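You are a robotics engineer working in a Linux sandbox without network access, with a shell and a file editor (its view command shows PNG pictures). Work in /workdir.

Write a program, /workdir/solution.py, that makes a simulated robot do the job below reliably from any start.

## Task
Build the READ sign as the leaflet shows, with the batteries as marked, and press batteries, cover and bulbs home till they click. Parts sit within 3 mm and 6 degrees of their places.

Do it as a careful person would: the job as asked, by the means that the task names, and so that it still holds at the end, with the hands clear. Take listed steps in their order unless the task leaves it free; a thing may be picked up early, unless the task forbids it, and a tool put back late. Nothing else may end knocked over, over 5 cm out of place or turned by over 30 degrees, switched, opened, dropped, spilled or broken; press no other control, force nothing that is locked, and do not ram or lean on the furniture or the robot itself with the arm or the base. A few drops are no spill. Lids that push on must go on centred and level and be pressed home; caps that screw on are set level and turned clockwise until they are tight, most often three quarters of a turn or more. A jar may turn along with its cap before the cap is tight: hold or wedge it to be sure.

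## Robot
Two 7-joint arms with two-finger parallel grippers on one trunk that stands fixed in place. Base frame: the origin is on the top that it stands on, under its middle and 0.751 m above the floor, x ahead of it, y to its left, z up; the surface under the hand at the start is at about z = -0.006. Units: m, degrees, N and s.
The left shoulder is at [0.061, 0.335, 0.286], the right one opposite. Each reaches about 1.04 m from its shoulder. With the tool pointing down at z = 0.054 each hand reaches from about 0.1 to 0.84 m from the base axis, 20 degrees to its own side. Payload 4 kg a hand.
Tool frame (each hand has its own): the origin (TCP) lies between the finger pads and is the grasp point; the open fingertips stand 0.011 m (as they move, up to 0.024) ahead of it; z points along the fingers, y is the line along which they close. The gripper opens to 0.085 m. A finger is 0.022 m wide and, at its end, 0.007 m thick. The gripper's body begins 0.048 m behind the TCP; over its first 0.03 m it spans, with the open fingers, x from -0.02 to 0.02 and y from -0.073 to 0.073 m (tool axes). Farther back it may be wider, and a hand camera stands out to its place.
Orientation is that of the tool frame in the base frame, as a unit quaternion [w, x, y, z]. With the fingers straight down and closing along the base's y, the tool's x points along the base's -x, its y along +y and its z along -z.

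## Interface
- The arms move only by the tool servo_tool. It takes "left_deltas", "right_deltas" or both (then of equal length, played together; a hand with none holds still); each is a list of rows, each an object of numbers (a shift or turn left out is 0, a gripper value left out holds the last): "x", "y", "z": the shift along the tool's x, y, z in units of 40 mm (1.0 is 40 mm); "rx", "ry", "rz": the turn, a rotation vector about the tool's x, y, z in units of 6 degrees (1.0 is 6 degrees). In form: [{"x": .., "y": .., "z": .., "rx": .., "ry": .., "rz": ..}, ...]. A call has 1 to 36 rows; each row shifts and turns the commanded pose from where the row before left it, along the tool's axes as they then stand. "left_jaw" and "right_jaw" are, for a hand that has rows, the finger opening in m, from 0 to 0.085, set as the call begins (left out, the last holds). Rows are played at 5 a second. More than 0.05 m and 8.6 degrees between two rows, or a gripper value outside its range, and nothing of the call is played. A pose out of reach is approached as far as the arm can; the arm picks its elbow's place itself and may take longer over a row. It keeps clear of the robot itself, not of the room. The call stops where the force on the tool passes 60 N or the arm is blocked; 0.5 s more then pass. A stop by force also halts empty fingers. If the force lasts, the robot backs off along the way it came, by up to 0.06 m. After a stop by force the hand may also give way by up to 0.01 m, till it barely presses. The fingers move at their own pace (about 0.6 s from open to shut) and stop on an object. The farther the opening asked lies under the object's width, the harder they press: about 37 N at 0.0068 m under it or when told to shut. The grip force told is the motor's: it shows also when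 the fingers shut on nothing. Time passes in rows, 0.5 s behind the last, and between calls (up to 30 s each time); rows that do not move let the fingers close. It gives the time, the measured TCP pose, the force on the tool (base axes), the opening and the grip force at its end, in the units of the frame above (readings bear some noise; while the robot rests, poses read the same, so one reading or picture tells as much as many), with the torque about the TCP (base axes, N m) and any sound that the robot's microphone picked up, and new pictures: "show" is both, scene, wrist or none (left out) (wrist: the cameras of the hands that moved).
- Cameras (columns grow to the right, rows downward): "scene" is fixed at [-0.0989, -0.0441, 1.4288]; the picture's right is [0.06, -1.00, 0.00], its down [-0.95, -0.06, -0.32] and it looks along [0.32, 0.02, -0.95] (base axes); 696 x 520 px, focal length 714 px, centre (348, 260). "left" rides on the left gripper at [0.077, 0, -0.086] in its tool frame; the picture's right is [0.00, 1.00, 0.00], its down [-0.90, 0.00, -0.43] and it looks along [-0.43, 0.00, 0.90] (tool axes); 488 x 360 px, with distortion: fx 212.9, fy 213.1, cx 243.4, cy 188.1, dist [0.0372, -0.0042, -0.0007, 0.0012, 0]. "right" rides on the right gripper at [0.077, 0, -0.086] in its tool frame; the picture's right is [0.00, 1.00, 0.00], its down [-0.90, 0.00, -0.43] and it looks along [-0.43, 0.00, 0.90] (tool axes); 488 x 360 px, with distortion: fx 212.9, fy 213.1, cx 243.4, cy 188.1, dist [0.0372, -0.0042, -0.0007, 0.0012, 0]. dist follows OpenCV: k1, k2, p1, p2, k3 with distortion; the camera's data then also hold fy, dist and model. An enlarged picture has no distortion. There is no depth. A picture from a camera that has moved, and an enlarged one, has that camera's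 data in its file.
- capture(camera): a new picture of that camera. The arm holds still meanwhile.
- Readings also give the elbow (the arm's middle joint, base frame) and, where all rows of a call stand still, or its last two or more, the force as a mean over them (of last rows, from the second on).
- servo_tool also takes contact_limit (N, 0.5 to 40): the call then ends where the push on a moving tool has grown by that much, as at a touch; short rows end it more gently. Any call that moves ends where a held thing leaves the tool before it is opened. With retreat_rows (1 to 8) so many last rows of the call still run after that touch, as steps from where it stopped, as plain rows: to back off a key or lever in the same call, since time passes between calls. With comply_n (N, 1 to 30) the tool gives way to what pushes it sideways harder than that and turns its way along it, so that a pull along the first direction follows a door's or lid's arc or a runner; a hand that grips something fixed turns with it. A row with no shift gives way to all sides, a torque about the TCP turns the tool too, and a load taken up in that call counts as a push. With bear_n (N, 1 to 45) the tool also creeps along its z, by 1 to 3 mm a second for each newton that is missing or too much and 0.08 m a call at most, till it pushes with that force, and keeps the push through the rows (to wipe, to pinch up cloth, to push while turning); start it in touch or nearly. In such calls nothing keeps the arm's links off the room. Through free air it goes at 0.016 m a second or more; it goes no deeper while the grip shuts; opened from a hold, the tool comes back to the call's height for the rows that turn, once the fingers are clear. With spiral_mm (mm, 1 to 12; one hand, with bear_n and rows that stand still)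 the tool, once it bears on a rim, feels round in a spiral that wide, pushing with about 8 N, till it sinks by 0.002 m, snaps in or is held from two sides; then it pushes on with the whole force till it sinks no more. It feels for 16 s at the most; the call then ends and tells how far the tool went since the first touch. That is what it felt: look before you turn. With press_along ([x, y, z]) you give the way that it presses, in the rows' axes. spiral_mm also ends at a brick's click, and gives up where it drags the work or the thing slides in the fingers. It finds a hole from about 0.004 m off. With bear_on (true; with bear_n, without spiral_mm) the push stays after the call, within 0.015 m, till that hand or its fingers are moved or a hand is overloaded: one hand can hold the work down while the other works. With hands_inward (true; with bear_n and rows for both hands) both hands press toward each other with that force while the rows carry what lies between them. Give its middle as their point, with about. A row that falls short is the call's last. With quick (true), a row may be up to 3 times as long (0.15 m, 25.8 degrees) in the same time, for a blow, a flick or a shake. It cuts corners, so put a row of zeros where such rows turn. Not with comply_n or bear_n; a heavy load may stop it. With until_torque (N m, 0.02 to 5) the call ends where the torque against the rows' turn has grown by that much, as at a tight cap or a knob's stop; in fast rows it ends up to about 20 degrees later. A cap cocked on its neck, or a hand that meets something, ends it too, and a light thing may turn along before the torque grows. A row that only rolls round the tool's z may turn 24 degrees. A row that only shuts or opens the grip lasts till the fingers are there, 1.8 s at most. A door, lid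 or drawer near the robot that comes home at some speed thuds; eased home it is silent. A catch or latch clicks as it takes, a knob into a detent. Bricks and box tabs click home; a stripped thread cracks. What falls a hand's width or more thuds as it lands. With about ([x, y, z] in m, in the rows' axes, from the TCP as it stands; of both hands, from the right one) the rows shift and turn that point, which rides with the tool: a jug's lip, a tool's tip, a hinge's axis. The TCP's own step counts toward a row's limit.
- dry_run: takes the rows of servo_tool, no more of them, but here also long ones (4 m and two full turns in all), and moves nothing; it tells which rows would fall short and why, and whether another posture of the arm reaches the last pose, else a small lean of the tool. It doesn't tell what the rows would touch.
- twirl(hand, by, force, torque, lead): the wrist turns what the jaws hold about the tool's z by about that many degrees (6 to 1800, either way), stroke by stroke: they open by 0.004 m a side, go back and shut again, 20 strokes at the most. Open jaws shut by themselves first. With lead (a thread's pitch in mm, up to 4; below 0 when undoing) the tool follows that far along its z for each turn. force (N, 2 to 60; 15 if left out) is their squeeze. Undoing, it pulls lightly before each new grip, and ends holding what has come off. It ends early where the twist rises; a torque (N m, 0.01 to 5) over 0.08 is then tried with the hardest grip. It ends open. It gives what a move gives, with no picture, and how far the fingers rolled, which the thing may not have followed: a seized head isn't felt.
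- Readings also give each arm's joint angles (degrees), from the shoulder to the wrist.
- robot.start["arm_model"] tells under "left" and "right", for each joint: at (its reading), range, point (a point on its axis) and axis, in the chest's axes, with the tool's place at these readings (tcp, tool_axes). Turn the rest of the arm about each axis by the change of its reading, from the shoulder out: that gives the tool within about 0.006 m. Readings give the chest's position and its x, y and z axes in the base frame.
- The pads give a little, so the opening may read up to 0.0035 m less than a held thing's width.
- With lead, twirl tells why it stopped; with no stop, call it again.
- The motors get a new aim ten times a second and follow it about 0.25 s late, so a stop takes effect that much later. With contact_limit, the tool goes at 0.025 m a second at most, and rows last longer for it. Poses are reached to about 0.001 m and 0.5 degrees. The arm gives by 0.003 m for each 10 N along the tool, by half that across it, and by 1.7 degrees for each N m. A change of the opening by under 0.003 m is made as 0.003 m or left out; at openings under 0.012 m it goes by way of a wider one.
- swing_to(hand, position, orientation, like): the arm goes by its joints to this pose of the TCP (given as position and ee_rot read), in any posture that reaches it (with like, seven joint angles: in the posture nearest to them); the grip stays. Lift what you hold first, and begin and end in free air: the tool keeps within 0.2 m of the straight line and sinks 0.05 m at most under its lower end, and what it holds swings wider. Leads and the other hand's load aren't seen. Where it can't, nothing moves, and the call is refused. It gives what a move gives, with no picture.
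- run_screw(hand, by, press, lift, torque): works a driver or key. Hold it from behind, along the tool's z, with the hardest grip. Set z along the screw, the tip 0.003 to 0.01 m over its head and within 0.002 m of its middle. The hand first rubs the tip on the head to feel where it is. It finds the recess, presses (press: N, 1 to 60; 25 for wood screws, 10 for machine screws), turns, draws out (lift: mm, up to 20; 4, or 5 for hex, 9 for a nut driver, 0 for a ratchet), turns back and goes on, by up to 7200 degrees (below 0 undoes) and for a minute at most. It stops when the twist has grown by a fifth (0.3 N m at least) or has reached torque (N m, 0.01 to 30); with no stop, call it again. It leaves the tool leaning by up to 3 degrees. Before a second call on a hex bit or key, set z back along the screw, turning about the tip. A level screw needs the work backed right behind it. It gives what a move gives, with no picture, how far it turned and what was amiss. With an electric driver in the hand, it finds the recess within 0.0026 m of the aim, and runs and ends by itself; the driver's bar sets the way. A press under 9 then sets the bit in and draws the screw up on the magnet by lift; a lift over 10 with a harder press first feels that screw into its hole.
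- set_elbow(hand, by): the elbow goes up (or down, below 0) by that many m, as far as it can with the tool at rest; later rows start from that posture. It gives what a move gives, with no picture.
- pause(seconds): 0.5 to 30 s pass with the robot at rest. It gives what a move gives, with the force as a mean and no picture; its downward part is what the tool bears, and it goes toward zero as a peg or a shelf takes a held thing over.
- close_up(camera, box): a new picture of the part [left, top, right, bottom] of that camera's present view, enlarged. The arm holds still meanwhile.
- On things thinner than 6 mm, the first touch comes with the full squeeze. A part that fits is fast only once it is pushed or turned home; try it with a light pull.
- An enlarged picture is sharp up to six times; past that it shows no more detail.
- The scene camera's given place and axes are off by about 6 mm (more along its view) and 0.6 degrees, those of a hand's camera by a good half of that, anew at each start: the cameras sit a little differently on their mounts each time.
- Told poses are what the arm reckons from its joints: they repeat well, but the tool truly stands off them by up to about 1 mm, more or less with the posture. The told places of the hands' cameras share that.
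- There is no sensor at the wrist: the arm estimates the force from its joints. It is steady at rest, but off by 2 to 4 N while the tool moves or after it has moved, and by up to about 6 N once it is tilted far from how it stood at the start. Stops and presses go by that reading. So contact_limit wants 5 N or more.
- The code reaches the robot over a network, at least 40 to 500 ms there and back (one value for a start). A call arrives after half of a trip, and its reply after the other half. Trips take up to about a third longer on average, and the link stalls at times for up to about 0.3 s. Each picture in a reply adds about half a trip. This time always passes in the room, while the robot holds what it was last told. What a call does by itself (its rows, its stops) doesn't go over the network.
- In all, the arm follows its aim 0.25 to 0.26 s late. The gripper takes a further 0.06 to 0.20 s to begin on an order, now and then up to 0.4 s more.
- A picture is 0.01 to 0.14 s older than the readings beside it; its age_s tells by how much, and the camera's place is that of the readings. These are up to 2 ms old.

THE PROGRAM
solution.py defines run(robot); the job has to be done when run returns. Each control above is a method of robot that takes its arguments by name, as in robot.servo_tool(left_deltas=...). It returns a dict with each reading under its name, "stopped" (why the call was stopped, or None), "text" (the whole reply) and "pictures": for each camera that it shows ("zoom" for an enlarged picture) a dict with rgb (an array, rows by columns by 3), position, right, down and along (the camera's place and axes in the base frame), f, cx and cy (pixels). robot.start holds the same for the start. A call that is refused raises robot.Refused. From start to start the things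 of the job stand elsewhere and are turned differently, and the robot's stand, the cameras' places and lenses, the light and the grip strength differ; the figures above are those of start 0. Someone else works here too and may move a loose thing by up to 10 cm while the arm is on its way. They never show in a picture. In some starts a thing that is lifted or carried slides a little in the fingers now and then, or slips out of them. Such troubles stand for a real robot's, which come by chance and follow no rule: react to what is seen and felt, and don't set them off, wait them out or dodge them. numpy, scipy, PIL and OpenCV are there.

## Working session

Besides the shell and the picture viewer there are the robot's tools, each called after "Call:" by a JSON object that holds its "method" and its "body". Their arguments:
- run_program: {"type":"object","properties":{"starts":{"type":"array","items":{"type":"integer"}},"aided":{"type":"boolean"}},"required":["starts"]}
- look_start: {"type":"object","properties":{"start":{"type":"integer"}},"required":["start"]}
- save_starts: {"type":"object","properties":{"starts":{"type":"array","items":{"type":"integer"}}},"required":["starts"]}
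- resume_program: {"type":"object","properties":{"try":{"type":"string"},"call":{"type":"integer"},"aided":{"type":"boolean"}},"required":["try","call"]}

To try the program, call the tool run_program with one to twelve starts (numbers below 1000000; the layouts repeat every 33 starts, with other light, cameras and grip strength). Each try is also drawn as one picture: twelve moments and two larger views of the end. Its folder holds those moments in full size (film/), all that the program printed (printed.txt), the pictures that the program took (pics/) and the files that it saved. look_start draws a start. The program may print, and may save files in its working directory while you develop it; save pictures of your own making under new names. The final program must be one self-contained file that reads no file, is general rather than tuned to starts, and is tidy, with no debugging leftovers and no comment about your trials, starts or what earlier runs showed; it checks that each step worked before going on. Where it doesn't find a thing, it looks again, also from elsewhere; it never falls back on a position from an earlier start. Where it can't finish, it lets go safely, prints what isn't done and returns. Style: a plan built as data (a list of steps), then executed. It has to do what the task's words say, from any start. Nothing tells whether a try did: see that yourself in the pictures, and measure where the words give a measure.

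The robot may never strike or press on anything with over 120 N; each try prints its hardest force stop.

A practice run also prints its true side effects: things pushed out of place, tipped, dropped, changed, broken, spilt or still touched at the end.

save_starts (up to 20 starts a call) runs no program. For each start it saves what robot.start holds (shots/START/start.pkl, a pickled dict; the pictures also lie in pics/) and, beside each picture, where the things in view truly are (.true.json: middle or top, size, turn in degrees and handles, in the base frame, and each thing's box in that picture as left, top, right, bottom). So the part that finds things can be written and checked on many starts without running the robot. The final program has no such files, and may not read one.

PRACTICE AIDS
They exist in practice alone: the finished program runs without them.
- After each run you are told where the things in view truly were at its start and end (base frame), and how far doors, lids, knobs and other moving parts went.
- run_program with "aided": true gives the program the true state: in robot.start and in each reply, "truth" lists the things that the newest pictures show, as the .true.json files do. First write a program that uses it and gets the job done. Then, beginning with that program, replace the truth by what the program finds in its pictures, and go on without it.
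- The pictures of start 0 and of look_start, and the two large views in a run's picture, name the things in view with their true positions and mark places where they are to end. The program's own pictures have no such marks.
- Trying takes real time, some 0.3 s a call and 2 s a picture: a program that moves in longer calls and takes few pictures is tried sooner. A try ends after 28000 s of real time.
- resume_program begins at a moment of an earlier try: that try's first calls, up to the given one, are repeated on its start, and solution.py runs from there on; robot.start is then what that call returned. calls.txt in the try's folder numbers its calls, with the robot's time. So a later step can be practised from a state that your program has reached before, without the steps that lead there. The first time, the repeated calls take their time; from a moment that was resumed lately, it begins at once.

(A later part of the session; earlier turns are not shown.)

```bash
cd /workdir && cat src/50_rig.py src/60_sign.py
```

```text
# ---------------------------------------------------------------- moving and looking

SWIVELS = np.array([0.0, -18, 18, -36, 36, -55, 55])
SIGHT_LINE = turn(Y, -8) @ Z  # in the tool frame; the fingers are not in its way
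PARKED = {"left": pose([0.27, 0.56, 0.3], turn(Z, -30) @ DOWN),
          "right": pose([0.27, -0.56, 0.3], turn(Z, 30) @ DOWN)}
MARGINS = (0.018, 0.01, 0.005)
NO_LOAD = np.zeros((0, 4))


class Setback(Exception):
    """A step did not work out this time."""


class Roadmap:
    """Ways between two postures of an arm, by stops beside the straight line and farther off."""
    START, GOAL = 0, 1
    DETOURS = combinations([0, -0.055, -0.12, 0.07], [0], [0, 0.035, 0.075, 0.12, 0.19]).T
    SCATTER = np.random.default_rng(0).normal([0, -8, 0, -15, 0, 5, 0], [30, 15, 10, 18, 25, 25, 25], (5, 40, 7))

    def __init__(self, arm, start, goal, body, solids, margin):
        self.arm, self.body, self.solids, self.margin = arm, body, solids, margin
        direct = np.linspace(start, goal, 5)
        tools = arm.forward(direct)[2]
        line = pose(np.linspace(*place_of(tools[[0, -1]]), len(direct)), axes_of(tools))
        stops, reached = arm.follow(np.repeat(direct[:, None], len(self.DETOURS), 1),
                                    shifted(line[:, None], self.DETOURS), 8)
        stops = np.vstack([direct[1:-1], stops[reached], *(direct[:, None] + self.SCATTER)])
        stops = stops[(arm.slack(stops).min(1) > 3) & (self.room(stops)[0] > margin)]
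        self.stops = np.vstack([start, goal, stops])
        self.tools = arm.forward(self.stops)[2]
        places = place_of(self.tools)
        self.lengths = (20 + np.abs(self.stops - self.stops[:, None]).max(-1)
                        + norm((places - places[:, None]) * [60, 60, 400]))
        self.passed = set()

    def room(self, joints):
        points, _, tools = self.arm.forward(joints)
        return np.minimum(clearance(moved_balls(tools, self.body), self.solids + self.arm.foot(), 0.025),
                          clearance(self.arm.link_balls(points), self.solids, 0.025)), place_of(tools)

    def passable(self, a, b):
        """Whether a leg keeps the margin, which narrows toward the two ends of the way."""
        if (a, b) not in self.passed:
            first, last = self.stops[[a, b]]
            room, track = self.room(np.linspace(first, last, int(np.abs(last - first).max() / 2) + 8))
            needed = np.full(len(room), self.margin)
            if a == self.START:
                needed = np.minimum(needed, room[0] - 0.002 + 0.15 * norm(track - track[0]))
            if b == self.GOAL:
                needed = np.minimum(needed, max(room[-1] - 0.002, 0.002) + 0.15 * norm(track - track[-1]))
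            if np.any(room < needed):
                self.block(a, b)
                return False
            self.passed.add((a, b))
        return True

    def block(self, a, b):
        """Rule a leg out, and trust its two stops a little less."""
        self.lengths[a, b] = np.inf
        self.lengths[:, [a, b]] += 6

    def next_stop(self, here):
        """The next stop on a short clear way to the goal; None if no such way turns up."""
        for _ in range(400 * self.passable(self.GOAL, self.GOAL)):
            _, onward = dijkstra(self.lengths.T, indices=self.GOAL, return_predecessors=True)
            way = [here]
            while onward[way[-1]] >= 0:
                way.append(onward[way[-1]])
            if way[-1] != self.GOAL:
                break
            if all(self.passable(a, b) for a, b in zip(way, way[1:])):
                return way[1]
        return None


class Rig:
    """The robot's controls, in terms of poses in the base frame."""

    def __init__(self, robot):
        self.robot, self.state = robot, robot.start
        chest = pose(self.state["chest position"], rotation(rotation_vector(np.array(self.state["chest axes"]).T)))
        self.arms = {hand: Arm(self.state["arm_model"][hand], chest) for hand in HANDS}
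        self.aim = {hand: self.tool(hand) for hand in HANDS}
        self.lens = {hand: self.state["pictures"][hand] for hand in HANDS}
        self.mount = {hand: inverse(self.tool(hand)) @ self.told_camera(self.lens[hand]) for hand in HANDS}
        self.mount_error = {hand: pose() for hand in HANDS}
        self.load = {hand: NO_LOAD for hand in HANDS}
        self.trail = {hand: [] for hand in HANDS}  # the poses and postures that it has swung from
        self.clicks = 0

    def take_in(self, reply):
        self.state = reply
        self.clicks += any(sound in str(reply.get("heard")) for sound in ("snap", "click"))

    def tool(self, hand):
        axes = Rotation.from_quat(self.state[f"{hand}_ee_rot"], scalar_first=True).as_matrix()
        return pose(self.state[f"{hand}_position"], axes)

    def joints(self, hand):
        return np.array(self.state[f"{hand}_joint angles"])

    def jaw(self, hand):
        return self.state[f"{hand}_width"]

    def body(self, hand):
        return np.vstack([hand_balls(self.jaw(hand)), self.load[hand]])

    def fingers(self, hand):
        return [solid.within(self.tool(hand)) for solid in finger_solids(self.jaw(hand))]

    def limb(self, hand):
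        return self.arms[hand].solids(self.joints(hand)) + self.fingers(hand)

    def stand(self):
        return CAMERA_MAST + self.arms["left"].foot() + self.arms["right"].foot()

    # Short, straight moves.

    def servo(self, hand, rows, jaw=None, **options):
        if jaw is not None:
            options[f"{hand}_jaw"] = float(np.clip(jaw, 0, WIDEST_JAW))
        try:
            self.take_in(self.robot.servo_tool(**{f"{hand}_deltas": rows}, **options))
        except self.robot.Refused as refusal:
            raise Setback(f"a move was refused: {refusal}") from refusal
        if self.state["stopped"] or "bear_n" in options:
            self.aim[hand] = self.tool(hand)

    def glide(self, hand, target, step=0.02, **options):
        """Go straight to a pose; tells whether nothing stopped the hand."""
        change = inverse(self.aim[hand]) @ target
        shift, twist = place_of(change), rotation_vector(axes_of(change))
        count = int(np.clip(np.ceil(max(norm(shift) / step, norm(twist) / 5)), 1, 36))
        rows = [dict(zip(("x", "y", "z", "rx", "ry", "rz"),
                         np.r_[shift @ rotation(twist * i / count) / 0.04 / count, twist / 6 / count].tolist()))
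                for i in range(count)]
        self.servo(hand, rows, **options)
        distance, angle = gap(self.tool(hand), target)
        arrived = not self.state["stopped"] and distance < 0.004 and angle < 3
        self.aim[hand] = target if arrived else self.tool(hand)
        return arrived

    def hold(self, hand, rows=1, jaw=None):
        self.servo(hand, [{"x": 0.0}] * rows, jaw)

    def bear(self, hand, force, rows, shift=ORIGIN, **options):
        """Push straight down, however the hand leans, and meanwhile go by a shift."""
        axes = axes_of(self.aim[hand])
        row = dict(zip("xyz", (shift @ axes / 0.04 / rows).tolist()))
        self.servo(hand, [row] * rows, bear_n=force, press_along=(-Z @ axes).tolist(), **options)

    # Long moves, by the joints.

    def best_postures(self, hand, targets, solids, near=None):
        """For each target the best joint angles and their cost, which is infinite out of reach."""
        arm = self.arms[hand]
        joints, reached = arm.postures(targets, SWIVELS)
        slack = arm.slack(joints) / [15, 10, 15, 3, 15, 6, 10]
        room = clearance(arm.link_balls(arm.forward(joints)[0]),
                         solids + CAMERA_MAST + [BEHIND_MAST] + self.arms[OTHER[hand]].foot())
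        cost = ((SWIVELS / 45) ** 2 + np.sum(ramp(slack, 3, 1) ** 2, -1) + ramp(room, 0.06, 0.02)
                + 2 * ramp(joints[..., 3], 100, 20) ** 2 + 4 * ramp(np.abs(joints[..., 0]), 90, 150))
        if near is not None:
            cost += np.abs(joints - near).max(-1) / 150
        cost[~reached | (slack.min(-1) < 1) | (room < 0.02) | (joints[..., 3] < 20)] = np.inf
        return joints[np.arange(len(targets)), cost.argmin(1)], cost.min(1)

    def swing(self, hand, target, joints):
        origin = self.tool(hand), self.joints(hand)
        self.take_in(self.robot.swing_to(
            hand=hand, position=place_of(target).tolist(), like=joints.tolist(),
            orientation=Rotation.from_matrix(axes_of(target)).as_quat(scalar_first=True).tolist()))
        self.trail[hand].append(origin)
        arrived = not self.state["stopped"] and gap(self.tool(hand), target)[0] < 0.006
        self.aim[hand] = target if arrived else self.tool(hand)
        if not arrived:
            raise Setback(f"the {hand} arm stopped on its way: {self.state['stopped']}")

    def travel(self, hand, target, joints, solids, margins=MARGINS):
        """Go round everything to a pose, with the first of the margins that leaves a way; tells whether one did."""
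        other = OTHER[hand]
        around = (solids + CAMERA_MAST + self.arms[other].foot()
                  + [solid.grown(0.012) for solid in self.limb(other)])
        for margin in margins:
            roadmap = Roadmap(self.arms[hand], self.joints(hand), joints, self.body(hand), around, margin)
            here = roadmap.START
            while (stop := roadmap.next_stop(here)) is not None:
                try:
                    self.swing(hand, target if stop == roadmap.GOAL else roadmap.tools[stop], roadmap.stops[stop])
                    here = stop
                except self.robot.Refused:
                    roadmap.block(here, stop)
                if here == roadmap.GOAL:
                    return True
        return False

    def reach(self, hand, target, solids):
        """Go round everything to a pose, in the best posture; tells whether there was a way."""
        joints, cost = self.best_postures(hand, target[None], solids, self.joints(hand))
        return np.isfinite(cost[0]) and self.travel(hand, target, joints[0], solids)

    def go(self, hand, target, solids):
        if not self.reach(hand, target, solids):
            raise Setback(f"no clear way for the {hand} arm")

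    def withdraw(self, hand, solids):
        """Back out of close quarters, along the straight line that has most room."""
        tool = self.aim[hand]
        ways = unit(np.vstack([Z, Z - tool[:3, 2], -tool[:3, 2], Z + circle(0.5, 8)]))
        lines = shifted(tool, ways[:, None] * np.arange(0, 0.101, 0.005)[:, None])
        room = clearance(moved_balls(lines, self.body(hand)), solids + self.stand() + self.limb(OTHER[hand]), 0.02)
        shrinking = np.maximum.accumulate(np.maximum.accumulate(room, 1) - room, 1)
        merit = room - 10 * shrinking - 0.05 * norm(place_of(lines) - place_of(tool))
        merit[3:] -= 0.004
        target = lines[np.unravel_index(merit.argmax(), merit.shape)]
        if gap(tool, target)[0] > 0.001:
            self.glide(hand, target, 0.008, contact_limit=30)

    def park(self, hand, solids):
        """Go out of the way; out of a tight corner, back as the hand came."""
        if gap(self.tool(hand), PARKED[hand])[0] > 0.01:
            for tool, joints in self.trail[hand][:-9:-1]:
                if self.reach(hand, PARKED[hand], solids):
                    return
                self.travel(hand, tool, joints, solids)
            self.go(hand, PARKED[hand], solids)

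    # The hands' cameras.

    @staticmethod
    def told_camera(picture):
        axes = np.array([picture["right"], picture["down"], picture["along"]]).T
        return pose(picture["position"], rotation(rotation_vector(axes)))

    def eye(self, hand):
        return place_of(self.tool(hand) @ self.mount[hand])

    def lens_pixels(self, hand, tools, points):
        local = apply(inverse(tools @ self.mount[hand] @ self.mount_error[hand]), points)
        lens = self.lens[hand]
        return lens["f"] * local[..., :2] / np.maximum(local[..., 2:], 1e-3) + [lens["cx"], lens["cy"]]

    def picture(self, hand, points):
        """An enlarged picture that takes in the points."""
        whole = np.array(self.lens[hand]["rgb"].shape[1::-1])
        pixels = self.lens_pixels(hand, self.tool(hand), points).clip(0, whole)
        half = whole / 2 * np.clip((np.ptp(pixels, axis=0) / whole).max(), 1 / 6, 0.98)
        middle = np.clip((pixels.min(0) + pixels.max(0)) / 2, half, whole - half)
        shot = self.robot.close_up(camera=hand, box=np.r_[middle - half, middle + half].tolist())["pictures"]["zoom"]
        return View(hand, np.float32(shot["rgb"] / 255), shot["f"],
                    np.array([shot["cx"], shot["cy"]]) - 0.5, self.told_camera(shot) @ self.mount_error[hand],
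                    self.fingers(hand) + self.limb(OTHER[hand]) + self.stand())

    def in_frame(self, hand, tools, points):
        """Which points would show in the upper part of the picture, where the fingers hide nothing."""
        height, width = self.lens[hand]["rgb"].shape[:2]
        pixels = self.lens_pixels(hand, tools, points)
        return np.all((pixels > 0) & (pixels < [width, 0.58 * height]), -1)

    def viewpoints(self, hand, points, eyes, cost, solids):
        """Tool poses and postures that put the camera at one of the eyes, the best first."""
        rolls = turn(SIGHT_LINE, np.arange(0, 360, 30))
        axes = shortest_turn(DOWN @ SIGHT_LINE, points.mean(0) - eyes)[:, None] @ DOWN @ rolls
        tools = pose(eyes[:, None] - axes @ place_of(self.mount[hand]), axes).reshape(-1, 4, 4)
        cost = np.repeat(cost, len(rolls)) + 6 * (1 - self.in_frame(hand, tools, points).mean(1))
        order = np.argsort(cost, kind="stable")
        for batch in np.split(order, range(360, len(order), 360)):
            batch = batch[clearance(moved_balls(tools[batch], self.body(hand)), solids + self.stand(), 0.04) > 0.032]
            if len(batch):
                joints, strain = self.best_postures(hand, tools[batch], solids, self.joints(hand))
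                total = cost[batch] + strain
                for i in np.argsort(total)[:min(9, np.isfinite(total).sum()):4]:
                    yield tools[batch[i]], joints[i]

    def look_from(self, hand, points, eyes, cost, solids):
        """Bring the camera to the best of the eyes that it can get to, facing the points; tells whether it did."""
        other = OTHER[hand]
        is_busy = len(self.load[other]) > 0
        for tool, joints in itertools.islice(self.viewpoints(hand, points, eyes, cost,
                                                             solids + is_busy * self.limb(other)), 9):
            if self.travel(hand, tool, joints, solids, MARGINS[:1]):
                return True
            if not is_busy:
                self.park(other, solids)
            if self.travel(hand, tool, joints, solids, MARGINS[is_busy:2]):
                return True
        return False

    def look(self, hand, points, toward, distance, solids, unlike=()):
        """Bring the camera to see the points from about this direction and distance, and from none of those."""
        eyes = eyes_round(points.mean(0), [distance, 1.35 * distance])
        offsets = eyes - points.mean(0)
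        seen = in_sight(eyes[:, None], points, solids + self.stand()).mean(1)
        cost = (angle_between(offsets, toward) / 15) ** 2 + 5 * (norm(offsets) / distance - 1) + 8 * (1 - seen)
        for direction in unlike:
            cost += 25 * ramp(angle_between(offsets, direction), 45, 10) ** 2
        return self.look_from(hand, points, eyes, cost, solids)


def eyes_round(point, distances):
    """Places on domes over a point."""
    directions = [turn(Z, np.arange(count) * 360 / count) @ turn(Y, lean) @ Z
                  for lean, count in ((0, 1), (13, 6), (26, 12), (39, 16), (52, 20), (65, 24))]
    return point + np.vstack([distance * np.vstack(directions) for distance in distances])


# ---------------------------------------------------------------- finding the sign

UNKNOWN_BENCH = [Solid.box([-1, -1, -0.1], [1, 1, 0.13]), Solid.box([0.44, -1, 0], [1, 1, 0.22])]


def spot_sign(view, level=0.0):
    """The sign's rough pose, by matching its top to the picture laid flat; and how well it matches."""
    cell = 0.002
    xs, ys = np.arange(0.0, 0.56, cell), np.arange(-0.55, 0.45, cell)
    pixels = view.project(np.stack(np.broadcast_arrays(xs[:, None], ys, level + DECK), -1))
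    flat = view.colours_at(pixels)[..., 2].copy()
    flat[~view.shows(pixels)] = np.median(flat)
    matches = []
    for yaw in np.arange(-20, 21, 1.0):
        template = np.full((121, 201), 0.5, np.float32)
        for points, shade in [(DECK_CORNERS, 1)] + [(mark.points, 0.4) for mark in DECK_MARKS]:
            corners = (points @ turn(Z, yaw).T)[:, 1::-1] / cell + [100, 60]
            cv2.fillConvexPoly(template, cv2.convexHull(np.int32(np.round(corners))), shade)
        _, match, _, (column, row) = cv2.minMaxLoc(cv2.matchTemplate(flat, template, cv2.TM_CCOEFF_NORMED))
        matches.append((pose([xs[row + 60], ys[column + 100], level], turn(Z, yaw)), match))
    return max(matches, key=lambda found: found[1])


def align_to_sign(view, sign, spread, reaches):
    """The sign's pose as this view has it, and the matching share of its marks."""
    change, hits, wanted = fit_outlines(
        [(view, DECK_MARKS, view.screens)],
        lambda x: [inverse(view.camera) @ nudged(sign, x)], np.repeat(spread, 3), reaches)
    return nudged(sign, change), hits[0] / max(wanted[0], 20)


def sign_in(view):
    """The sign's pose as this view has it, with nothing known before; None if it isn't there."""
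    sign, match = spot_sign(view)
    if match < 0.45:
        return None
    sign, _ = align_to_sign(view, sign, [0.02, 0.5], (0.008, 0.006, 0.004))
    sign, share = align_to_sign(view, sign, [0.02, 2], (0.003, 0.002, 0.001))
    return sign if share > 0.7 else None


def find_sign(rig):
    """Look over the bench from above, from one place after another."""
    for hand in HANDS:
        tool = rig.tool(hand)
        rig.glide(hand, shifted(tool, [min(0, 0.39 - tool[0, 3]), 0, max(0, 0.3 - tool[2, 3])]))
    rig.park("right", UNKNOWN_BENCH)
    for y in (-0.05, 0.12, -0.2):
        area = combinations([0.12, 0.42], [y - 0.33, y + 0.33], [0.0]).T
        rig.look("left", area.mean(0, keepdims=True) + 0.14 * Z, Z, 0.28, UNKNOWN_BENCH)
        sign = sign_in(rig.picture("left", area))
        if sign is not None:
            return pose(place_of(sign), turn(Z, heading(sign[:3, 0])))
    raise Setback("the sign's base is not to be seen")


def calibration_views(rig, hand, sign, solids):
    """Views of the sign from several sides, each with the edges of its marks."""
    side = np.sign(rig.arms[hand].shoulder[1])
    corners, found = apply(sign, DECK_CORNERS), []
    for x, y in ((0, 0), (-0.55, 0.1), (0, -0.6), (0.45, 0), (0, 0.7), (-0.3, 0.3), (0.3, -0.3), (-0.3, -0.3)):
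        if not rig.look(hand, corners, np.array([x, y * side, 1]), 0.27, solids):
            continue
        view = rig.picture(hand, apply(sign, DECK_CORNERS * [1.15, 1.08, 1]))
        seen = sign_in(view)
        if seen is not None:
            found.append((view, view.edges(DECK_MARKS, inverse(view.camera) @ seen, 0.001, view.screens)[0]))
        if len(found) == 5:
            return found
    raise Setback(f"the {hand} camera cannot make out the sign's marks")


def solve_mounts(found, sign):
    """The sign's pose and each camera's error on its mount that best explain the views."""
    spread = np.r_[[0.02] * 3, 3, ([0.004, 0.004, 0.008] + [0.5] * 3) * 2, [0.0004] * 3 * len(found)]

    def unpack(scaled):
        x = scaled * spread
        errors = {"left": nudged(pose(), x[4:10]), "right": nudged(pose(), x[10:16])}
        return nudged(sign, np.r_[x[:3], 0, 0, x[3]]), errors, x[16:].reshape(-1, 3)

    def misses(scaled):
        frame, errors, arm_errors = unpack(scaled)
        return np.concatenate([scaled] + [
            view.misses(edges, inverse(view.camera @ errors[view.hand]) @ shifted(frame, arm_error))
            for (view, edges), arm_error in zip(found, arm_errors)])

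    return unpack(least_squares(misses, np.zeros(len(spread)), loss="soft_l1").x)[:2]
```

```bash
cd /workdir && cat src/70_bench.py src/75_lookout.py
```

```text
# ---------------------------------------------------------------- what is known of the bench

@dataclass(eq=False)
class Part:
    kind: Kind
    pose: np.ndarray = None  # None while it is carried or its place is unknown
    seat: Seat = None
    is_carried: bool = False
    last_place: np.ndarray = None  # where to look for it first while it is lost
    failed_grips: list = field(default_factory=list)
    presses: int = 0  # how often it was pressed hard since it was last let go

    @property
    def is_lost(self):
        return self.pose is None and not self.is_carried

    @property
    def is_loose(self):
        return self.pose is not None and self.seat is None

    def lose(self, place):
        self.pose, self.seat, self.is_carried, self.last_place = None, None, False, place


class Bench:
    """The furniture, the sign and the parts, as last seen."""
    POOR, FAIR, GOOD = 0.3, 0.5, 0.85

    def __init__(self, sign, stand):
        self.frame, self.sign, self.stand = sign, sign, stand
        self.parts = sorted((Part(seat.kind) for step in PLAN for seat in step), key=lambda part: -part.kind.radius)

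    def home(self, seat):
        return self.sign @ seat.pose

    def height_in(self, seat, part):
        """How far a part has yet to go down in a seat; infinite if it is not in it."""
        home = self.home(seat)
        offset = place_of(part.pose) - place_of(home)
        is_in = (norm(offset[:2]) < 0.003 and -0.0025 < offset[2] < part.kind.engaged
                 and gap(part.kind.nearest_alike(part.pose, home), home)[1] < part.kind.askew)
        return offset[2] if is_in else np.inf

    def move_sign(self, sign):
        self.sign = sign
        for part in self.parts:
            if part.seat:
                part.pose = self.home(part.seat)

    def placed(self, without=None):
        return [part for part in self.parts if part.pose is not None and part is not without]

    def solids(self, without=None):
        return ([solid.within(self.frame) for solid in FURNITURE] + [solid.within(self.sign) for solid in SIGN_SOLIDS]
                + self.part_solids(without))

    def part_solids(self, without=None):
        return [solid.within(part.pose) for part in self.placed(without) for solid in part.kind.solids]

    def loose_near(self, balls, distance, without):
        """The loose parts within a distance of these balls."""
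        return [part for part in self.placed(without) if part.is_loose
                and clearance(balls, [solid.within(part.pose) for solid in part.kind.solids]) < distance]

    def is_free(self, point, without):
        """Whether the middle of a part can be here."""
        bulk = ([solid.within(self.frame) for solid in [*FLOORS, BULB_RACK, *SHELF, CLOTH.grown(-0.015)]]
                + [BASE.within(self.sign)] + [solid.grown(-0.005) for solid in self.stand] + self.part_solids(without))
        return WORK_AREA.within(self.frame).distance(point) < 0 and all(solid.distance(point) > 0.002 for solid in bulk)

    def settled(self, kind, frame):
        """A measured pose, made level where it nearly is, and lifted out of the ground."""
        axes = axes_of(frame)
        upward = max(np.vstack([axes.T, -axes.T]), key=lambda axis: axis[2])
        if norm(upward - Z) * norm(np.cross(kind.points @ axes.T, unit(np.cross(upward, Z)))).max() < 0.002:
            axes = shortest_turn(upward, Z) @ axes
        if kind.is_round:
            axes = turn(Z, heading(axes[:, 2])) @ turn(Y, angle_between(axes[:, 2], Z))
        points = apply(inverse(self.frame) @ pose(place_of(frame), axes), kind.points)
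        sunk = max(-floor.distance(points).min() for floor in FLOORS)
        return pose(place_of(frame) + np.clip(sunk, 0, 0.002) * Z, axes)

    def patches(self, part, views, centre):
        """Patches from up to three places, from the views that show most of the part's colours here."""
        screens, chosen = self.solids(part), {}
        patches = {view: Patch(view, part.kind, centre, screens) for view in views if view.shows(view.project(centre))}
        for view in sorted(patches, key=lambda view: -patches[view].coloured.sum() * patches[view].share_seen ** 2):
            if all(gap(view.camera, other.camera)[0] > 0.03 for other in chosen):
                chosen[view] = patches[view]
        return list(chosen.values())[:3]

    def candidates(self, part, views, centre):
        """Poses of a part near a place, with their matches: as it last lay, as it can rest, or any other way."""
        kind, patches = part.kind, self.patches(part, views, centre)
        if len(patches) < 2 or sum(patch.coloured.sum() for patch in patches) < 1500:
            return []
        found = search_poses(patches, centre, resting_orientations(kind))
        if part.pose is not None:
            found.append(climb(patches, part.pose, (0.1, 0.05, 0.025)))
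        frame, score = max(found, key=lambda pair: pair[1])
        if score > 0.4 and (score < self.GOOD or kind.is_round):
            found += search_poses(patches, place_of(frame), all_orientations(kind))
        return distinct(kind, [(frame, score) for frame, score in found
                               if score > self.FAIR and self.is_free(place_of(frame), part)], 4, 15)

    def measure(self, part, views):
        """Take a part's exact pose from close views of where it last was; tells whether they show it."""
        found = self.candidates(part, views, place_of(part.pose))
        starts = [frame for frame, score in found if score > found[0][1] - 0.08]
        if part.kind is COVER:  # its silhouette hardly tells which way up it is
            starts = [frame @ pose(axes=turn(Y, roll)) for frame in [*starts[:1], part.pose]
                      for roll in range(0, 360, 30)]
        fits = [fit_part(views, part.kind, frame, self.solids(part)) for frame in starts]
        fits = [fit_part(views, part.kind, frame, self.solids(part))
                for frame, _ in distinct(part.kind, [(fit.pose, fit.support) for fit in fits], 3, 3)]
        patches = self.patches(part, views, place_of(part.pose))
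        best = max(fits, default=None,
                   key=lambda fit: fit.support + sum(patch.bare_wood(fit.pose) for patch in patches) / 40)
        if best is None or best.share < 0.55:
            return False
        part.pose = self.settled(part.kind, best.pose)
        return True

    def review(self, views):
        """Count those loose parts as lost that these views should show and don't."""
        for part in self.parts:
            if part.is_loose:
                centre = place_of(part.pose)
                near = [view for view in views if norm(place_of(view.camera) - centre) < view.focus / 650]
                patches = [patch for patch in self.patches(part, near, centre) if patch.share_seen > 0.6]
                if patches and match(patches, part.pose) < self.POOR:
                    part.lose(centre)

    def discover(self, views):
        """Look for the lost parts in these views."""
        for part in self.parts:
            if not part.is_lost:
                continue
            known = [(SIGN_COLOURS, self.sign)] + [(other.kind.pieces, other.pose) for other in self.placed()]
            tried, found, best = [], None, 0
            for centre in crossings(views, part.kind, known):
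                if (best < self.GOOD and self.is_free(centre, part)
                        and all(norm(centre - other) > 0.4 * part.kind.radius for other in tried)):
                    tried.append(centre)
                    for frame, score in self.candidates(part, views, centre):
                        if score > best:
                            found, best = frame, score
            part.pose = found

    def track_sign(self, views):
        """Follow the sign's base, which is loose; tells whether these views show it about where it was."""
        from_base = inverse(np.array([view.camera for view in views]))
        change, hits, wanted = fit_outlines(
            [(view, DECK_MARKS, self.part_solids() + view.screens) for view in views],
            lambda x: shifted(from_base @ slid(self.sign, x), x[3:].reshape(-1, 3)),
            np.array(SLIDE_SPREAD + CAMERA_SPREAD * len(views)), (0.006, 0.003, 0.0015, 0.001))
        if hits.sum() < max(0.6 * wanted.sum(), 60):
            return False
        self.move_sign(slid(self.sign, change))
        return True


# ---------------------------------------------------------------- looking round

class Lookout:
    """Keeps what is known of the bench true, with the hands' cameras."""
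    SIDES = np.array([[-0.4, 0.6, 1], [-0.4, -0.6, 1], [0.6, 0, 1]])
    # Rounds of rows over the bench: the x looked at, the camera's lean along x, and the ys.
    ROUNDS = [[(0.02, -0.45, np.linspace(-0.42, 0.45, 7)), (0.02, 0.15, np.linspace(0.52, -0.49, 8))],
              [(0.22, -1.3, np.linspace(-0.6, 0.6, 9)), (-0.2, 0.4, np.linspace(0.6, -0.6, 9))]]

    def __init__(self, rig):
        """Find the sign, and with its help how the cameras sit on their mounts."""
        self.rig, self.bench = rig, Bench(find_sign(rig), rig.stand())
        found = [pair for hand in HANDS for pair in calibration_views(rig, hand, self.bench.sign, self.unsure_space())]
        sign, rig.mount_error = solve_mounts(found, self.bench.sign)
        self.bench, self.is_sign_lost = Bench(sign, rig.stand()), False

    def unsure_space(self):
        """What to keep out of while some part may be anywhere."""
        return self.bench.solids() + [WORK_AREA.within(self.bench.frame)]

    def face(self, points, toward, distance, solids, unlike=()):
        """Bring the nearer hand's camera, or else the other's, to see the points; tells which, if any."""
        hands = HANDS if points[:, 1].mean() > 0 else HANDS[::-1]
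        return next((hand for hand in hands if self.rig.look(hand, points, toward, distance, solids, unlike)), None)

    def views_round(self, points, distance, solids, areas):
        """Pictures of each area, from three sides of the points."""
        views, directions = [], []
        for toward in self.SIDES:
            if hand := self.face(points, toward, distance, solids, directions):
                directions.append(self.rig.eye(hand) - points.mean(0))
                views += [self.rig.picture(hand, area) for area in areas]
        return [views[i::len(areas)] for i in range(len(areas))]

    def survey(self, rows):
        frame, views = self.bench.frame, []
        for x, lean, ys in rows:
            for y in ys:
                points = apply(frame, combinations([x - 0.2, x, x + 0.2], [y - 0.1, y + 0.1], [0.04]).T)
                if hand := self.face(points, Z + lean * X, 0.33, self.unsure_space()):
                    views += [self.rig.picture(hand, apply(frame, combinations(xs, [y - 0.18, y + 0.18], [0]).T))
                              for xs in ([x - 0.26, x + 0.08], [x - 0.08, x + 0.28])]
        self.bench.review(views)
        self.bench.discover(views)

    def search_nearby(self):
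        """Look for each newly lost part round the place where it last was."""
        for part in self.bench.parts * 2:
            if part.is_lost and part.last_place is not None:
                area = part.last_place * [1, 1, 0] + circle(0.11 + part.kind.radius, 8)
                part.last_place = None
                views, = self.views_round(area + 0.04 * Z, 0.31, self.unsure_space(), [area])
                self.bench.review(views)
                self.bench.discover(views)

    def search_sign(self):
        bench, before = self.bench, self.bench.sign
        area = apply(before, DECK_CORNERS * [2.3, 1.6, 1])
        views, = self.views_round(area, 0.36, self.unsure_space(), [area])
        for sign in [before] + [spot_sign(view, before[2, 3])[0] for view in views]:
            bench.move_sign(sign)
            if views and bench.track_sign(views):
                self.is_sign_lost = False
                return bench.review(views)
        bench.move_sign(before)
        raise Setback("the sign is not to be seen")

    def search(self, kind):
        """Look further and further, till neither the sign nor a part of this kind is lost."""
        if self.is_sign_lost:
            self.search_sign()
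        self.search_nearby()
        for rows in self.ROUNDS:
            if any(part.is_lost and part.kind is kind for part in self.bench.parts):
                self.survey(rows)

    def inspect(self, part):
        """Measure a part and its neighbours from close by."""
        bench, centre, radius = self.bench, place_of(part.pose), part.kind.radius
        top = apply(part.pose, part.kind.points)[:, 2].max()
        points = np.r_[centre[:2], max(centre[2] + 0.015, top - 0.03)] + circle(radius, 6)
        close, wide = self.views_round(points, 0.2, bench.solids(),
                                       [centre + sphere(radius + 0.035, 30), centre + circle(0.2, 8)])
        if len(close) < 2:
            raise Setback(f"no view of the {part.kind.name}")
        bench.track_sign(wide)
        for other in bench.loose_near(moved_balls(part.pose, part.kind.balls), 0.025, part):
            bench.measure(other, close)
        found = bench.measure(part, close)
        bench.review(wide)
        if not found:
            part.lose(centre)
        if any(other.is_lost and other.last_place is not None for other in bench.parts):
            raise Setback(f"the {part.kind.name} or something near it has moved")

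    def confirm(self, hand, part):
        """A last glance before the fingers go down: is everything still where it was?"""
        centre = place_of(part.pose)
        close = self.rig.picture(hand, centre + sphere(part.kind.radius + 0.02, 30))
        patch = Patch(close, part.kind, centre, self.bench.solids(part))
        fit = fit_part([close], part.kind, part.pose, self.bench.solids(part))
        aside = norm(np.cross(place_of(fit.pose) - centre, unit(centre - place_of(close.camera))))
        if fit.wanted.sum() > 20 and (fit.share < 0.5 or aside > 0.003) and match([patch], part.pose) < 0.7:
            raise Setback(f"the {part.kind.name} is no longer where it was")
        self.bench.review([self.rig.picture(hand, centre + circle(0.2, 8))])
        if any(other.is_lost and other.last_place is not None for other in self.bench.parts):
            raise Setback(f"something near the {part.kind.name} has moved")

    def watch(self, holder, points, unlike):
        """Bring the free hand's camera to see the points crosswise to these directions; tells whether it did."""
        rig, centre = self.rig, points.mean(0)
        eyes = eyes_round(centre, [0.22, 0.29, 0.38])
        seen = in_sight(eyes[:, None], points, self.bench.solids() + rig.limb(holder) + rig.stand()).mean(1)
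        offsets = eyes - centre
        cost = (12 * (1 - seen) + 8 * norm(offsets) + ((angle_between(offsets, Z) - 50) / 20) ** 2
                + 7 * np.max(unit(offsets) @ unit(np.array(unlike)).T, 1).clip(0) ** 4)
        wake = [solid.within(pose(height * Z)) for solid in rig.limb(holder) for height in (-0.025, 0.025)]
        return rig.look_from(OTHER[holder], points, eyes, cost, self.bench.solids() + wake)

    def locate_held(self, move):
        """Measure how a part sits in the fingers above its seat, and where the sign is."""
        rig, bench, hand, kind = self.rig, self.bench, move.hand, move.part.kind
        expected = rig.tool(hand) @ inverse(move.grip.in_part)
        points = apply(expected, kind.points)
        low = points[points[:, 2] < points[:, 2].min() + 0.015]
        areas = [np.vstack([points + 0.012 * way for way in (X, Y, Z, -X, -Y, -Z)]),
                 np.r_[points.mean(0)[:2], bench.sign[2, 3] + DECK] + circle(0.095, 8)]
        stations, directions = [], [rig.eye(hand) - low.mean(0)]
        while len(stations) < 2 and self.watch(hand, low[::1 + len(low) // 24], directions):
            directions.append(rig.eye(OTHER[hand]) - low.mean(0))
            stations.append([rig.picture(OTHER[hand], area) for area in areas])
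        rig.park(OTHER[hand], bench.solids())
        close, wide = zip([rig.picture(hand, area) for area in areas], *stations)
        fit, sign_fit = fit_held(close, wide, kind, rig.tool(hand), expected, bench.sign, bench.part_solids())
        if sign_fit.share < 0.45:
            self.is_sign_lost = True
            raise Setback("the sign is no longer where it was")
        if fit.share < 0.5:
            raise Setback(f"cannot make out the {kind.name} in the fingers")
        bench.move_sign(sign_fit.pose)
        move.grip.in_part = inverse(kind.nearest_alike(fit.pose, expected)) @ rig.tool(hand)
```

```bash
cd /workdir && cat src/80_planner.py
```

```text
# ---------------------------------------------------------------- choosing grips

RELEASE = 0.005  # how much wider than a part the fingers open to let go of it
ABOVE = 0.04  # from this height the hand comes straight down on its goal
# Room between the open pads and the part, how far the closing pads turn the part, and the cost.
STRAIGHT_GRIPS = [(0.012, 0, 0), (0.008, 0, 0.7), (0.004, 0, 2)]
TURNING_GRIPS = [(0.008 + 0.0009 * abs(twist), twist, abs(twist) / 2) for twist in (-12, 12, -24, 24, -36, 36)]


@dataclass
class Grip:
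    """A way to take hold of a part, or a stack of such ways."""
    tool: np.ndarray  # the tool's pose as the fingers close
    in_part: np.ndarray  # the same once they hold the part, in its frame
    width: float
    opening: float

    def __getitem__(self, index):
        return Grip(*(values[index] for values in vars(self).values()))


@dataclass
class Move:
    """Which hand takes a part how, and the pose that it takes it to."""
    part: Part
    hand: str
    grip: Grip
    goal: np.ndarray
    cost: float
    seat: Seat = None  # None where the part is only laid down


def lean_of(tools):
    return angle_between(tools[..., :3, 2], -Z)


def grips_on(part):
    """Many ways to take hold of a part as it lies, and their costs."""
    styles = np.array(STRAIGHT_GRIPS if part.kind.is_round else STRAIGHT_GRIPS + TURNING_GRIPS)
    style, pitch, flip, aside, depth = combinations(
        range(len(styles)), range(-80, 81, 10), [0, 180],
        [0, -0.0035, 0.0035, -0.0065, 0.0065], [0.0035, 0.005, 0.0075, 0.0095, 0.016])
    spare, twist, cost = styles[style.astype(int)].T
    cost = cost + (aside / 0.0035) ** 2 + (0.007 / depth) ** 2
    found = []
    for pinch in part.kind.pinches:
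        centre, across = at(part.pose, pinch.centre), axes_of(part.pose) @ pinch.across
        if abs(across[2]) > 0.72:
            continue
        down = unit(across[2] * across - Z)
        axes = np.stack([np.cross(across, down), across, down], -1) @ turn(Y, pitch) @ turn(Z, flip)
        about_centre = pose(axes=axes) @ pose(np.c_[aside, 0 * aside, depth - fingertip(pinch.width)])
        tools = pose(centre, turn(Z, twist)) @ about_centre
        found.append((tools, inverse(part.pose) @ shifted(about_centre, centre), np.full(len(cost), pinch.width),
                      np.minimum(pinch.width + spare, WIDEST_JAW),
                      cost + pinch.cost + (lean_of(tools) / 40) ** 2 + (across[2] / 0.25) ** 2))
    *columns, cost = (np.concatenate(column) for column in zip(*found))
    grips = Grip(*columns)
    for tool in part.failed_grips:
        distance, angle = gap(tool, grips.tool)
        cost += 4 * ramp(distance, 0.03, 0.005) * ramp(angle, 45, 10)
    return grips, cost


def way_out(tools):
    """Poses on the way from a grip: straight up a little, then back along the fingers."""
    return [tools] + [shifted(tools, 0.015 * Z) @ pose(-back * Z) for back in (0, 0.016, 0.033, 0.05)]


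def way_in(goals):
    """Poses on the way down to a goal."""
    return [shifted(goals, height * Z) for height in np.linspace(ABOVE, 0, 3)]


def crowding(tools, jaws, solids):
    """A cost for how near the hand comes to things; infinite where it would touch them."""
    cost, jaws = np.zeros(len(tools)), np.broadcast_to(jaws, len(tools))
    for jaw in np.unique(jaws):
        for balls, least, ample in ((gripper_balls(jaw), 0.003, 0.014), (finger_balls(jaw), 0.0008, 0.004)):
            rows = (jaws == jaw) & np.isfinite(cost)
            room = clearances(moved_balls(tools[rows], balls), solids, ample)
            cost[rows] += np.where(room.min(1) < least, np.inf, norm(ramp(room, ample, least) ** 2))
    return cost


def worst_crowding(stages):
    """The greatest crowding of each row over stages of (tools, jaws, solids)."""
    cost = np.zeros(len(stages[0][0]))
    for tools, jaws, solids in stages:
        rows = np.isfinite(cost)
        cost[rows] = np.maximum(cost[rows], crowding(tools[rows], np.broadcast_to(jaws, len(cost))[rows], solids))
    return cost


def cheapest_first(cost, size):
    """The indices of the finite costs, in batches."""
    order = np.argsort(cost, kind="stable")[:np.isfinite(cost).sum()]
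    return (order[start:start + size] for start in range(0, len(order), size))


class Planner:
    """Finds grips that suit both the place where a part lies and the place where it is to go."""
    EASY = 13  # the cost up to which a move is not worth improving on

    def __init__(self, rig, bench):
        self.rig, self.bench = rig, bench

    def with_reach(self, cost, stages, hands=HANDS):
        """The costs (hand, row) with the strain of the arm's worst posture over stages of tool poses."""
        strain, rows = np.zeros((len(hands), len(cost))), np.isfinite(cost)
        if rows.any():
            strain[:, rows] = [np.max([self.rig.best_postures(hand, tools[rows], self.bench.solids())[1]
                                       for tools in stages], 0) for hand in hands]
        shoulders = np.array([[self.rig.arms[hand].shoulder] for hand in hands])
        return cost + strain + 2 * norm(place_of(stages[0]) - shoulders) ** 2

    def picking_cost(self, part, grips):
        others = self.bench.solids(part) + self.rig.stand()
        everything = others + [solid.within(part.pose) for solid in part.kind.solids]
        way = way_out(grips.tool)
        cost = worst_crowding([stage for tools in way
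                               for stage in ((tools, grips.width, others), (tools, grips.opening, everything))])
        for width in np.unique(grips.width):
            rows = (grips.width == width) & np.isfinite(cost)
            room = [clearance(moved_balls(grips.in_part[rows], hand_balls(width)), part.kind.solids, 0.001)]
            room += [clearance(moved_balls(tools[rows] @ inverse(grips.in_part[rows]), part.kind.balls), others, 0.001)
                     for tools in way[2:]]
            cost[rows] += np.where(np.min(room, 0) < -0.001, np.inf, 0)
        return self.with_reach(cost, [way[0], way[-1]])

    def placing_cost(self, part, tools, widths, hands=HANDS):
        others = self.bench.solids(part) + self.rig.stand()
        way = way_in(tools)
        cost = worst_crowding([(tools, widths, others)] + [(stage, widths + RELEASE, others) for stage in way[::-1]])
        return self.with_reach(cost, [way[0], way[-1]], hands)

    @staticmethod
    def leaning_cost(goals, in_part):
        """The cost (grip, goal) of how far the hand leans at the goal."""
        lean = np.degrees(np.arccos(np.clip(-in_part[..., :3, 2] @ goals[:, 2, :3].T, -1, 1)))
        return np.where(lean < 82, (lean / 30) ** 2, np.inf)

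    def move(self, part, goals, goal_cost):
        """A good way to take a part to one of the goals; None if there is none."""
        grips, cost = grips_on(part)
        at_goal = np.concatenate([(self.leaning_cost(goals, some) + goal_cost).min(1)
                                  for some in np.array_split(grips.in_part, 20)])
        best, least, patience = None, np.inf, 8
        for batch in cheapest_first(cost + at_goal, 600):
            if patience <= 0 or cost[batch[0]] + at_goal[batch[0]] > least - 1:
                break
            patience -= best is not None
            some = grips[batch]
            so_far = ((cost[batch] + self.picking_cost(part, some))[..., None]
                      + self.leaning_cost(goals, some.in_part) + goal_cost)
            for pairs in itertools.islice(cheapest_first(so_far.min(0).ravel(), 300), 4):
                i, j = np.unravel_index(pairs, so_far.shape[1:])
                if so_far[:, i, j].min() > least - 0.5:
                    break
                total = so_far[:, i, j] + self.placing_cost(part, goals[j] @ some.in_part[i], some.width[i])
                if total.min() < least:
                    hand, pair = np.unravel_index(total.argmin(), total.shape)
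                    least = total.min()
                    best = Move(part, HANDS[hand], some[i[pair]], goals[j[pair]], least)
        return best

    def move_into(self, part, seat):
        """A move into a seat; None if there is none, or if something lies on the seat."""
        swept = np.vstack([moved_balls(frame, part.kind.balls) for frame in way_in(self.bench.home(seat))])
        if self.bench.loose_near(swept, 0.001, part):
            return None
        move = self.move(part, *self.seat_goals(seat))
        return move and replace(move, seat=seat)

    def move_aside(self, part):
        return self.move(part, *self.spare_goals(part, place_of(part.pose)))

    def move_halfway(self, part, seat):
        """A move to a free spot from where the part goes straight into its seat; None if there is none."""
        goals, cost = self.spare_goals(part, place_of(part.pose))
        moves, lying = [], part.pose
        for _ in range(6):
            if (move := self.move(part, goals, cost)) is None:
                break
            part.pose = self.bench.settled(part.kind, move.goal)
            onward = self.move_into(part, seat)
            part.pose = lying
            if onward:
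                moves.append(replace(move, cost=move.cost + onward.cost))
                if onward.cost < self.EASY:
                    break
            cost = cost + [10 * (gap(part.kind.nearest_alike(goal, move.goal), move.goal)[1] < 40) for goal in goals]
        return min(moves, key=lambda move: move.cost, default=None)

    def obstacles(self, part, seat):
        """The loose parts that stand in the way of taking this one or of putting it into its seat."""
        tidied = copy.copy(self.bench)
        tidied.parts = [other for other in self.bench.parts if other is part or not other.is_loose]
        planner = Planner(self.rig, tidied)
        move = planner.move_into(part, seat) or planner.move_aside(part)
        if move is None:
            return []
        tools = np.array(way_out(move.grip.tool) + way_in(move.goal @ move.grip.in_part))
        swept = np.vstack([*moved_balls(tools, hand_balls(move.grip.opening)),
                           *moved_balls(tools @ inverse(move.grip.in_part), part.kind.balls)])
        return self.bench.loose_near(swept, 0.003, part)

    def goal_for(self, move, goals, goal_cost, leeway=0.0):
        """The best goal for a part that is held already and may be let go this much too high; or None."""
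        tools = goals @ move.grip.in_part
        cost = (goal_cost + self.leaning_cost(goals, move.grip.in_part) + gap(move.goal, goals)[1] / 15
                + self.placing_cost(move.part, shifted(tools, leeway * Z), move.grip.width, [move.hand])[0])
        return goals[cost.argmin()] if np.isfinite(cost.min()) else None

    def seat_goals(self, seat):
        """The poses in which a part fills a seat, and their costs."""
        return self.bench.home(seat) @ pose(axes=turn(Z, seat.kind.spins)), np.zeros(len(seat.kind.spins))

    def spare_goals(self, part, near):
        """Poses in which a part can lie on a free spot of the mat or the table, and their costs."""
        kind, frame = part.kind, self.bench.frame
        things = self.bench.solids(part)[len(FLOORS):] + self.rig.stand()
        spots = combinations(np.arange(-0.2, 0.17, 0.015), np.arange(-0.42, 0.43, 0.02), [0]).T
        headroom = clearance(moved_balls(frame @ pose(spots), np.array([[0, 0, 0.1, 0]])), things, 0.11)
        spot_cost = norm(apply(frame, spots) - near) / 0.1 + 12 * ramp(headroom, 0.11, 0.03) ** 2
        goals, costs = [], []
        for (rest, unhandy), yaw in itertools.product(kind.rests, turn(Z, ALL_ROUND[::2])):
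            points = kind.points @ (yaw @ rest).T
            low, high = (spots + points.min(0))[:, :2], (spots + points.max(0))[:, :2]
            on_mat = np.all((low > MAT_LOW + 0.005) & (high < MAT_HIGH - 0.005), 1)
            beside = np.any((high < MAT_LOW - 0.02) | (low > MAT_HIGH + 0.02), 1)
            poses = frame @ pose(spots + (TABLE * beside - points[:, 2].min())[:, None] * Z, yaw @ rest)
            room = clearance(moved_balls(poses, kind.balls[::3]), things, 0.04)
            cost = np.where((on_mat | beside) & (room > 0.01), spot_cost + 8 * ramp(room, 0.04, 0.01) ** 2, np.inf)
            goals.extend(poses[cost.argmin()] @ pose(axes=turn(Z, kind.spins)))
            costs.extend([cost.min() + unhandy] * len(kind.spins))
        return np.array(goals), np.array(costs)

    def press(self, part):
        """The hand and the tool pose that put the shut fingertips on top of a part."""
        top = place_of(part.pose) + (part.kind.points @ part.pose[2, :3]).max() * Z
        yaw, lean, roll = combinations(ALL_ROUND, [0, -12, 12, -30, 30, -50, 50], [0, 90])
        axes = axes_of(self.bench.sign) @ turn(Z, yaw) @ turn(Y, lean) @ DOWN @ turn(Z, roll)
        tools = pose(top, axes) @ pose(-fingertip(0) * Z)
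        cost = self.placing_cost(part, tools, 0.0) + np.abs(lean) / 3
        if np.isinf(cost.min()):
            raise Setback(f"no room to press the {part.kind.name}")
        hand, best = np.unravel_index(cost.argmin(), cost.shape)
        return HANDS[hand], tools[best]

    def drag(self, part):
        """The same, with the shift along the bench that gives the part most room."""
        hand, tool = self.press(part)
        things, shifts = self.bench.solids(part)[len(FLOORS):] + self.rig.stand(), circle(0.018, 16)
        room = sum(clearance(moved_balls(shifted(part.pose, share * shifts + lift * Z), part.kind.balls), things)
                   for share, lift in ((0.3, 0), (0.6, 0), (1, 0), (1, 0.09)))
        cost = crowding(shifted(tool, shifts), 0.0, things) - 500 * room
        if np.isinf(cost.min()):
            raise Setback(f"no grip suits the {part.kind.name}")
        return hand, tool, shifts[cost.argmin()]
```

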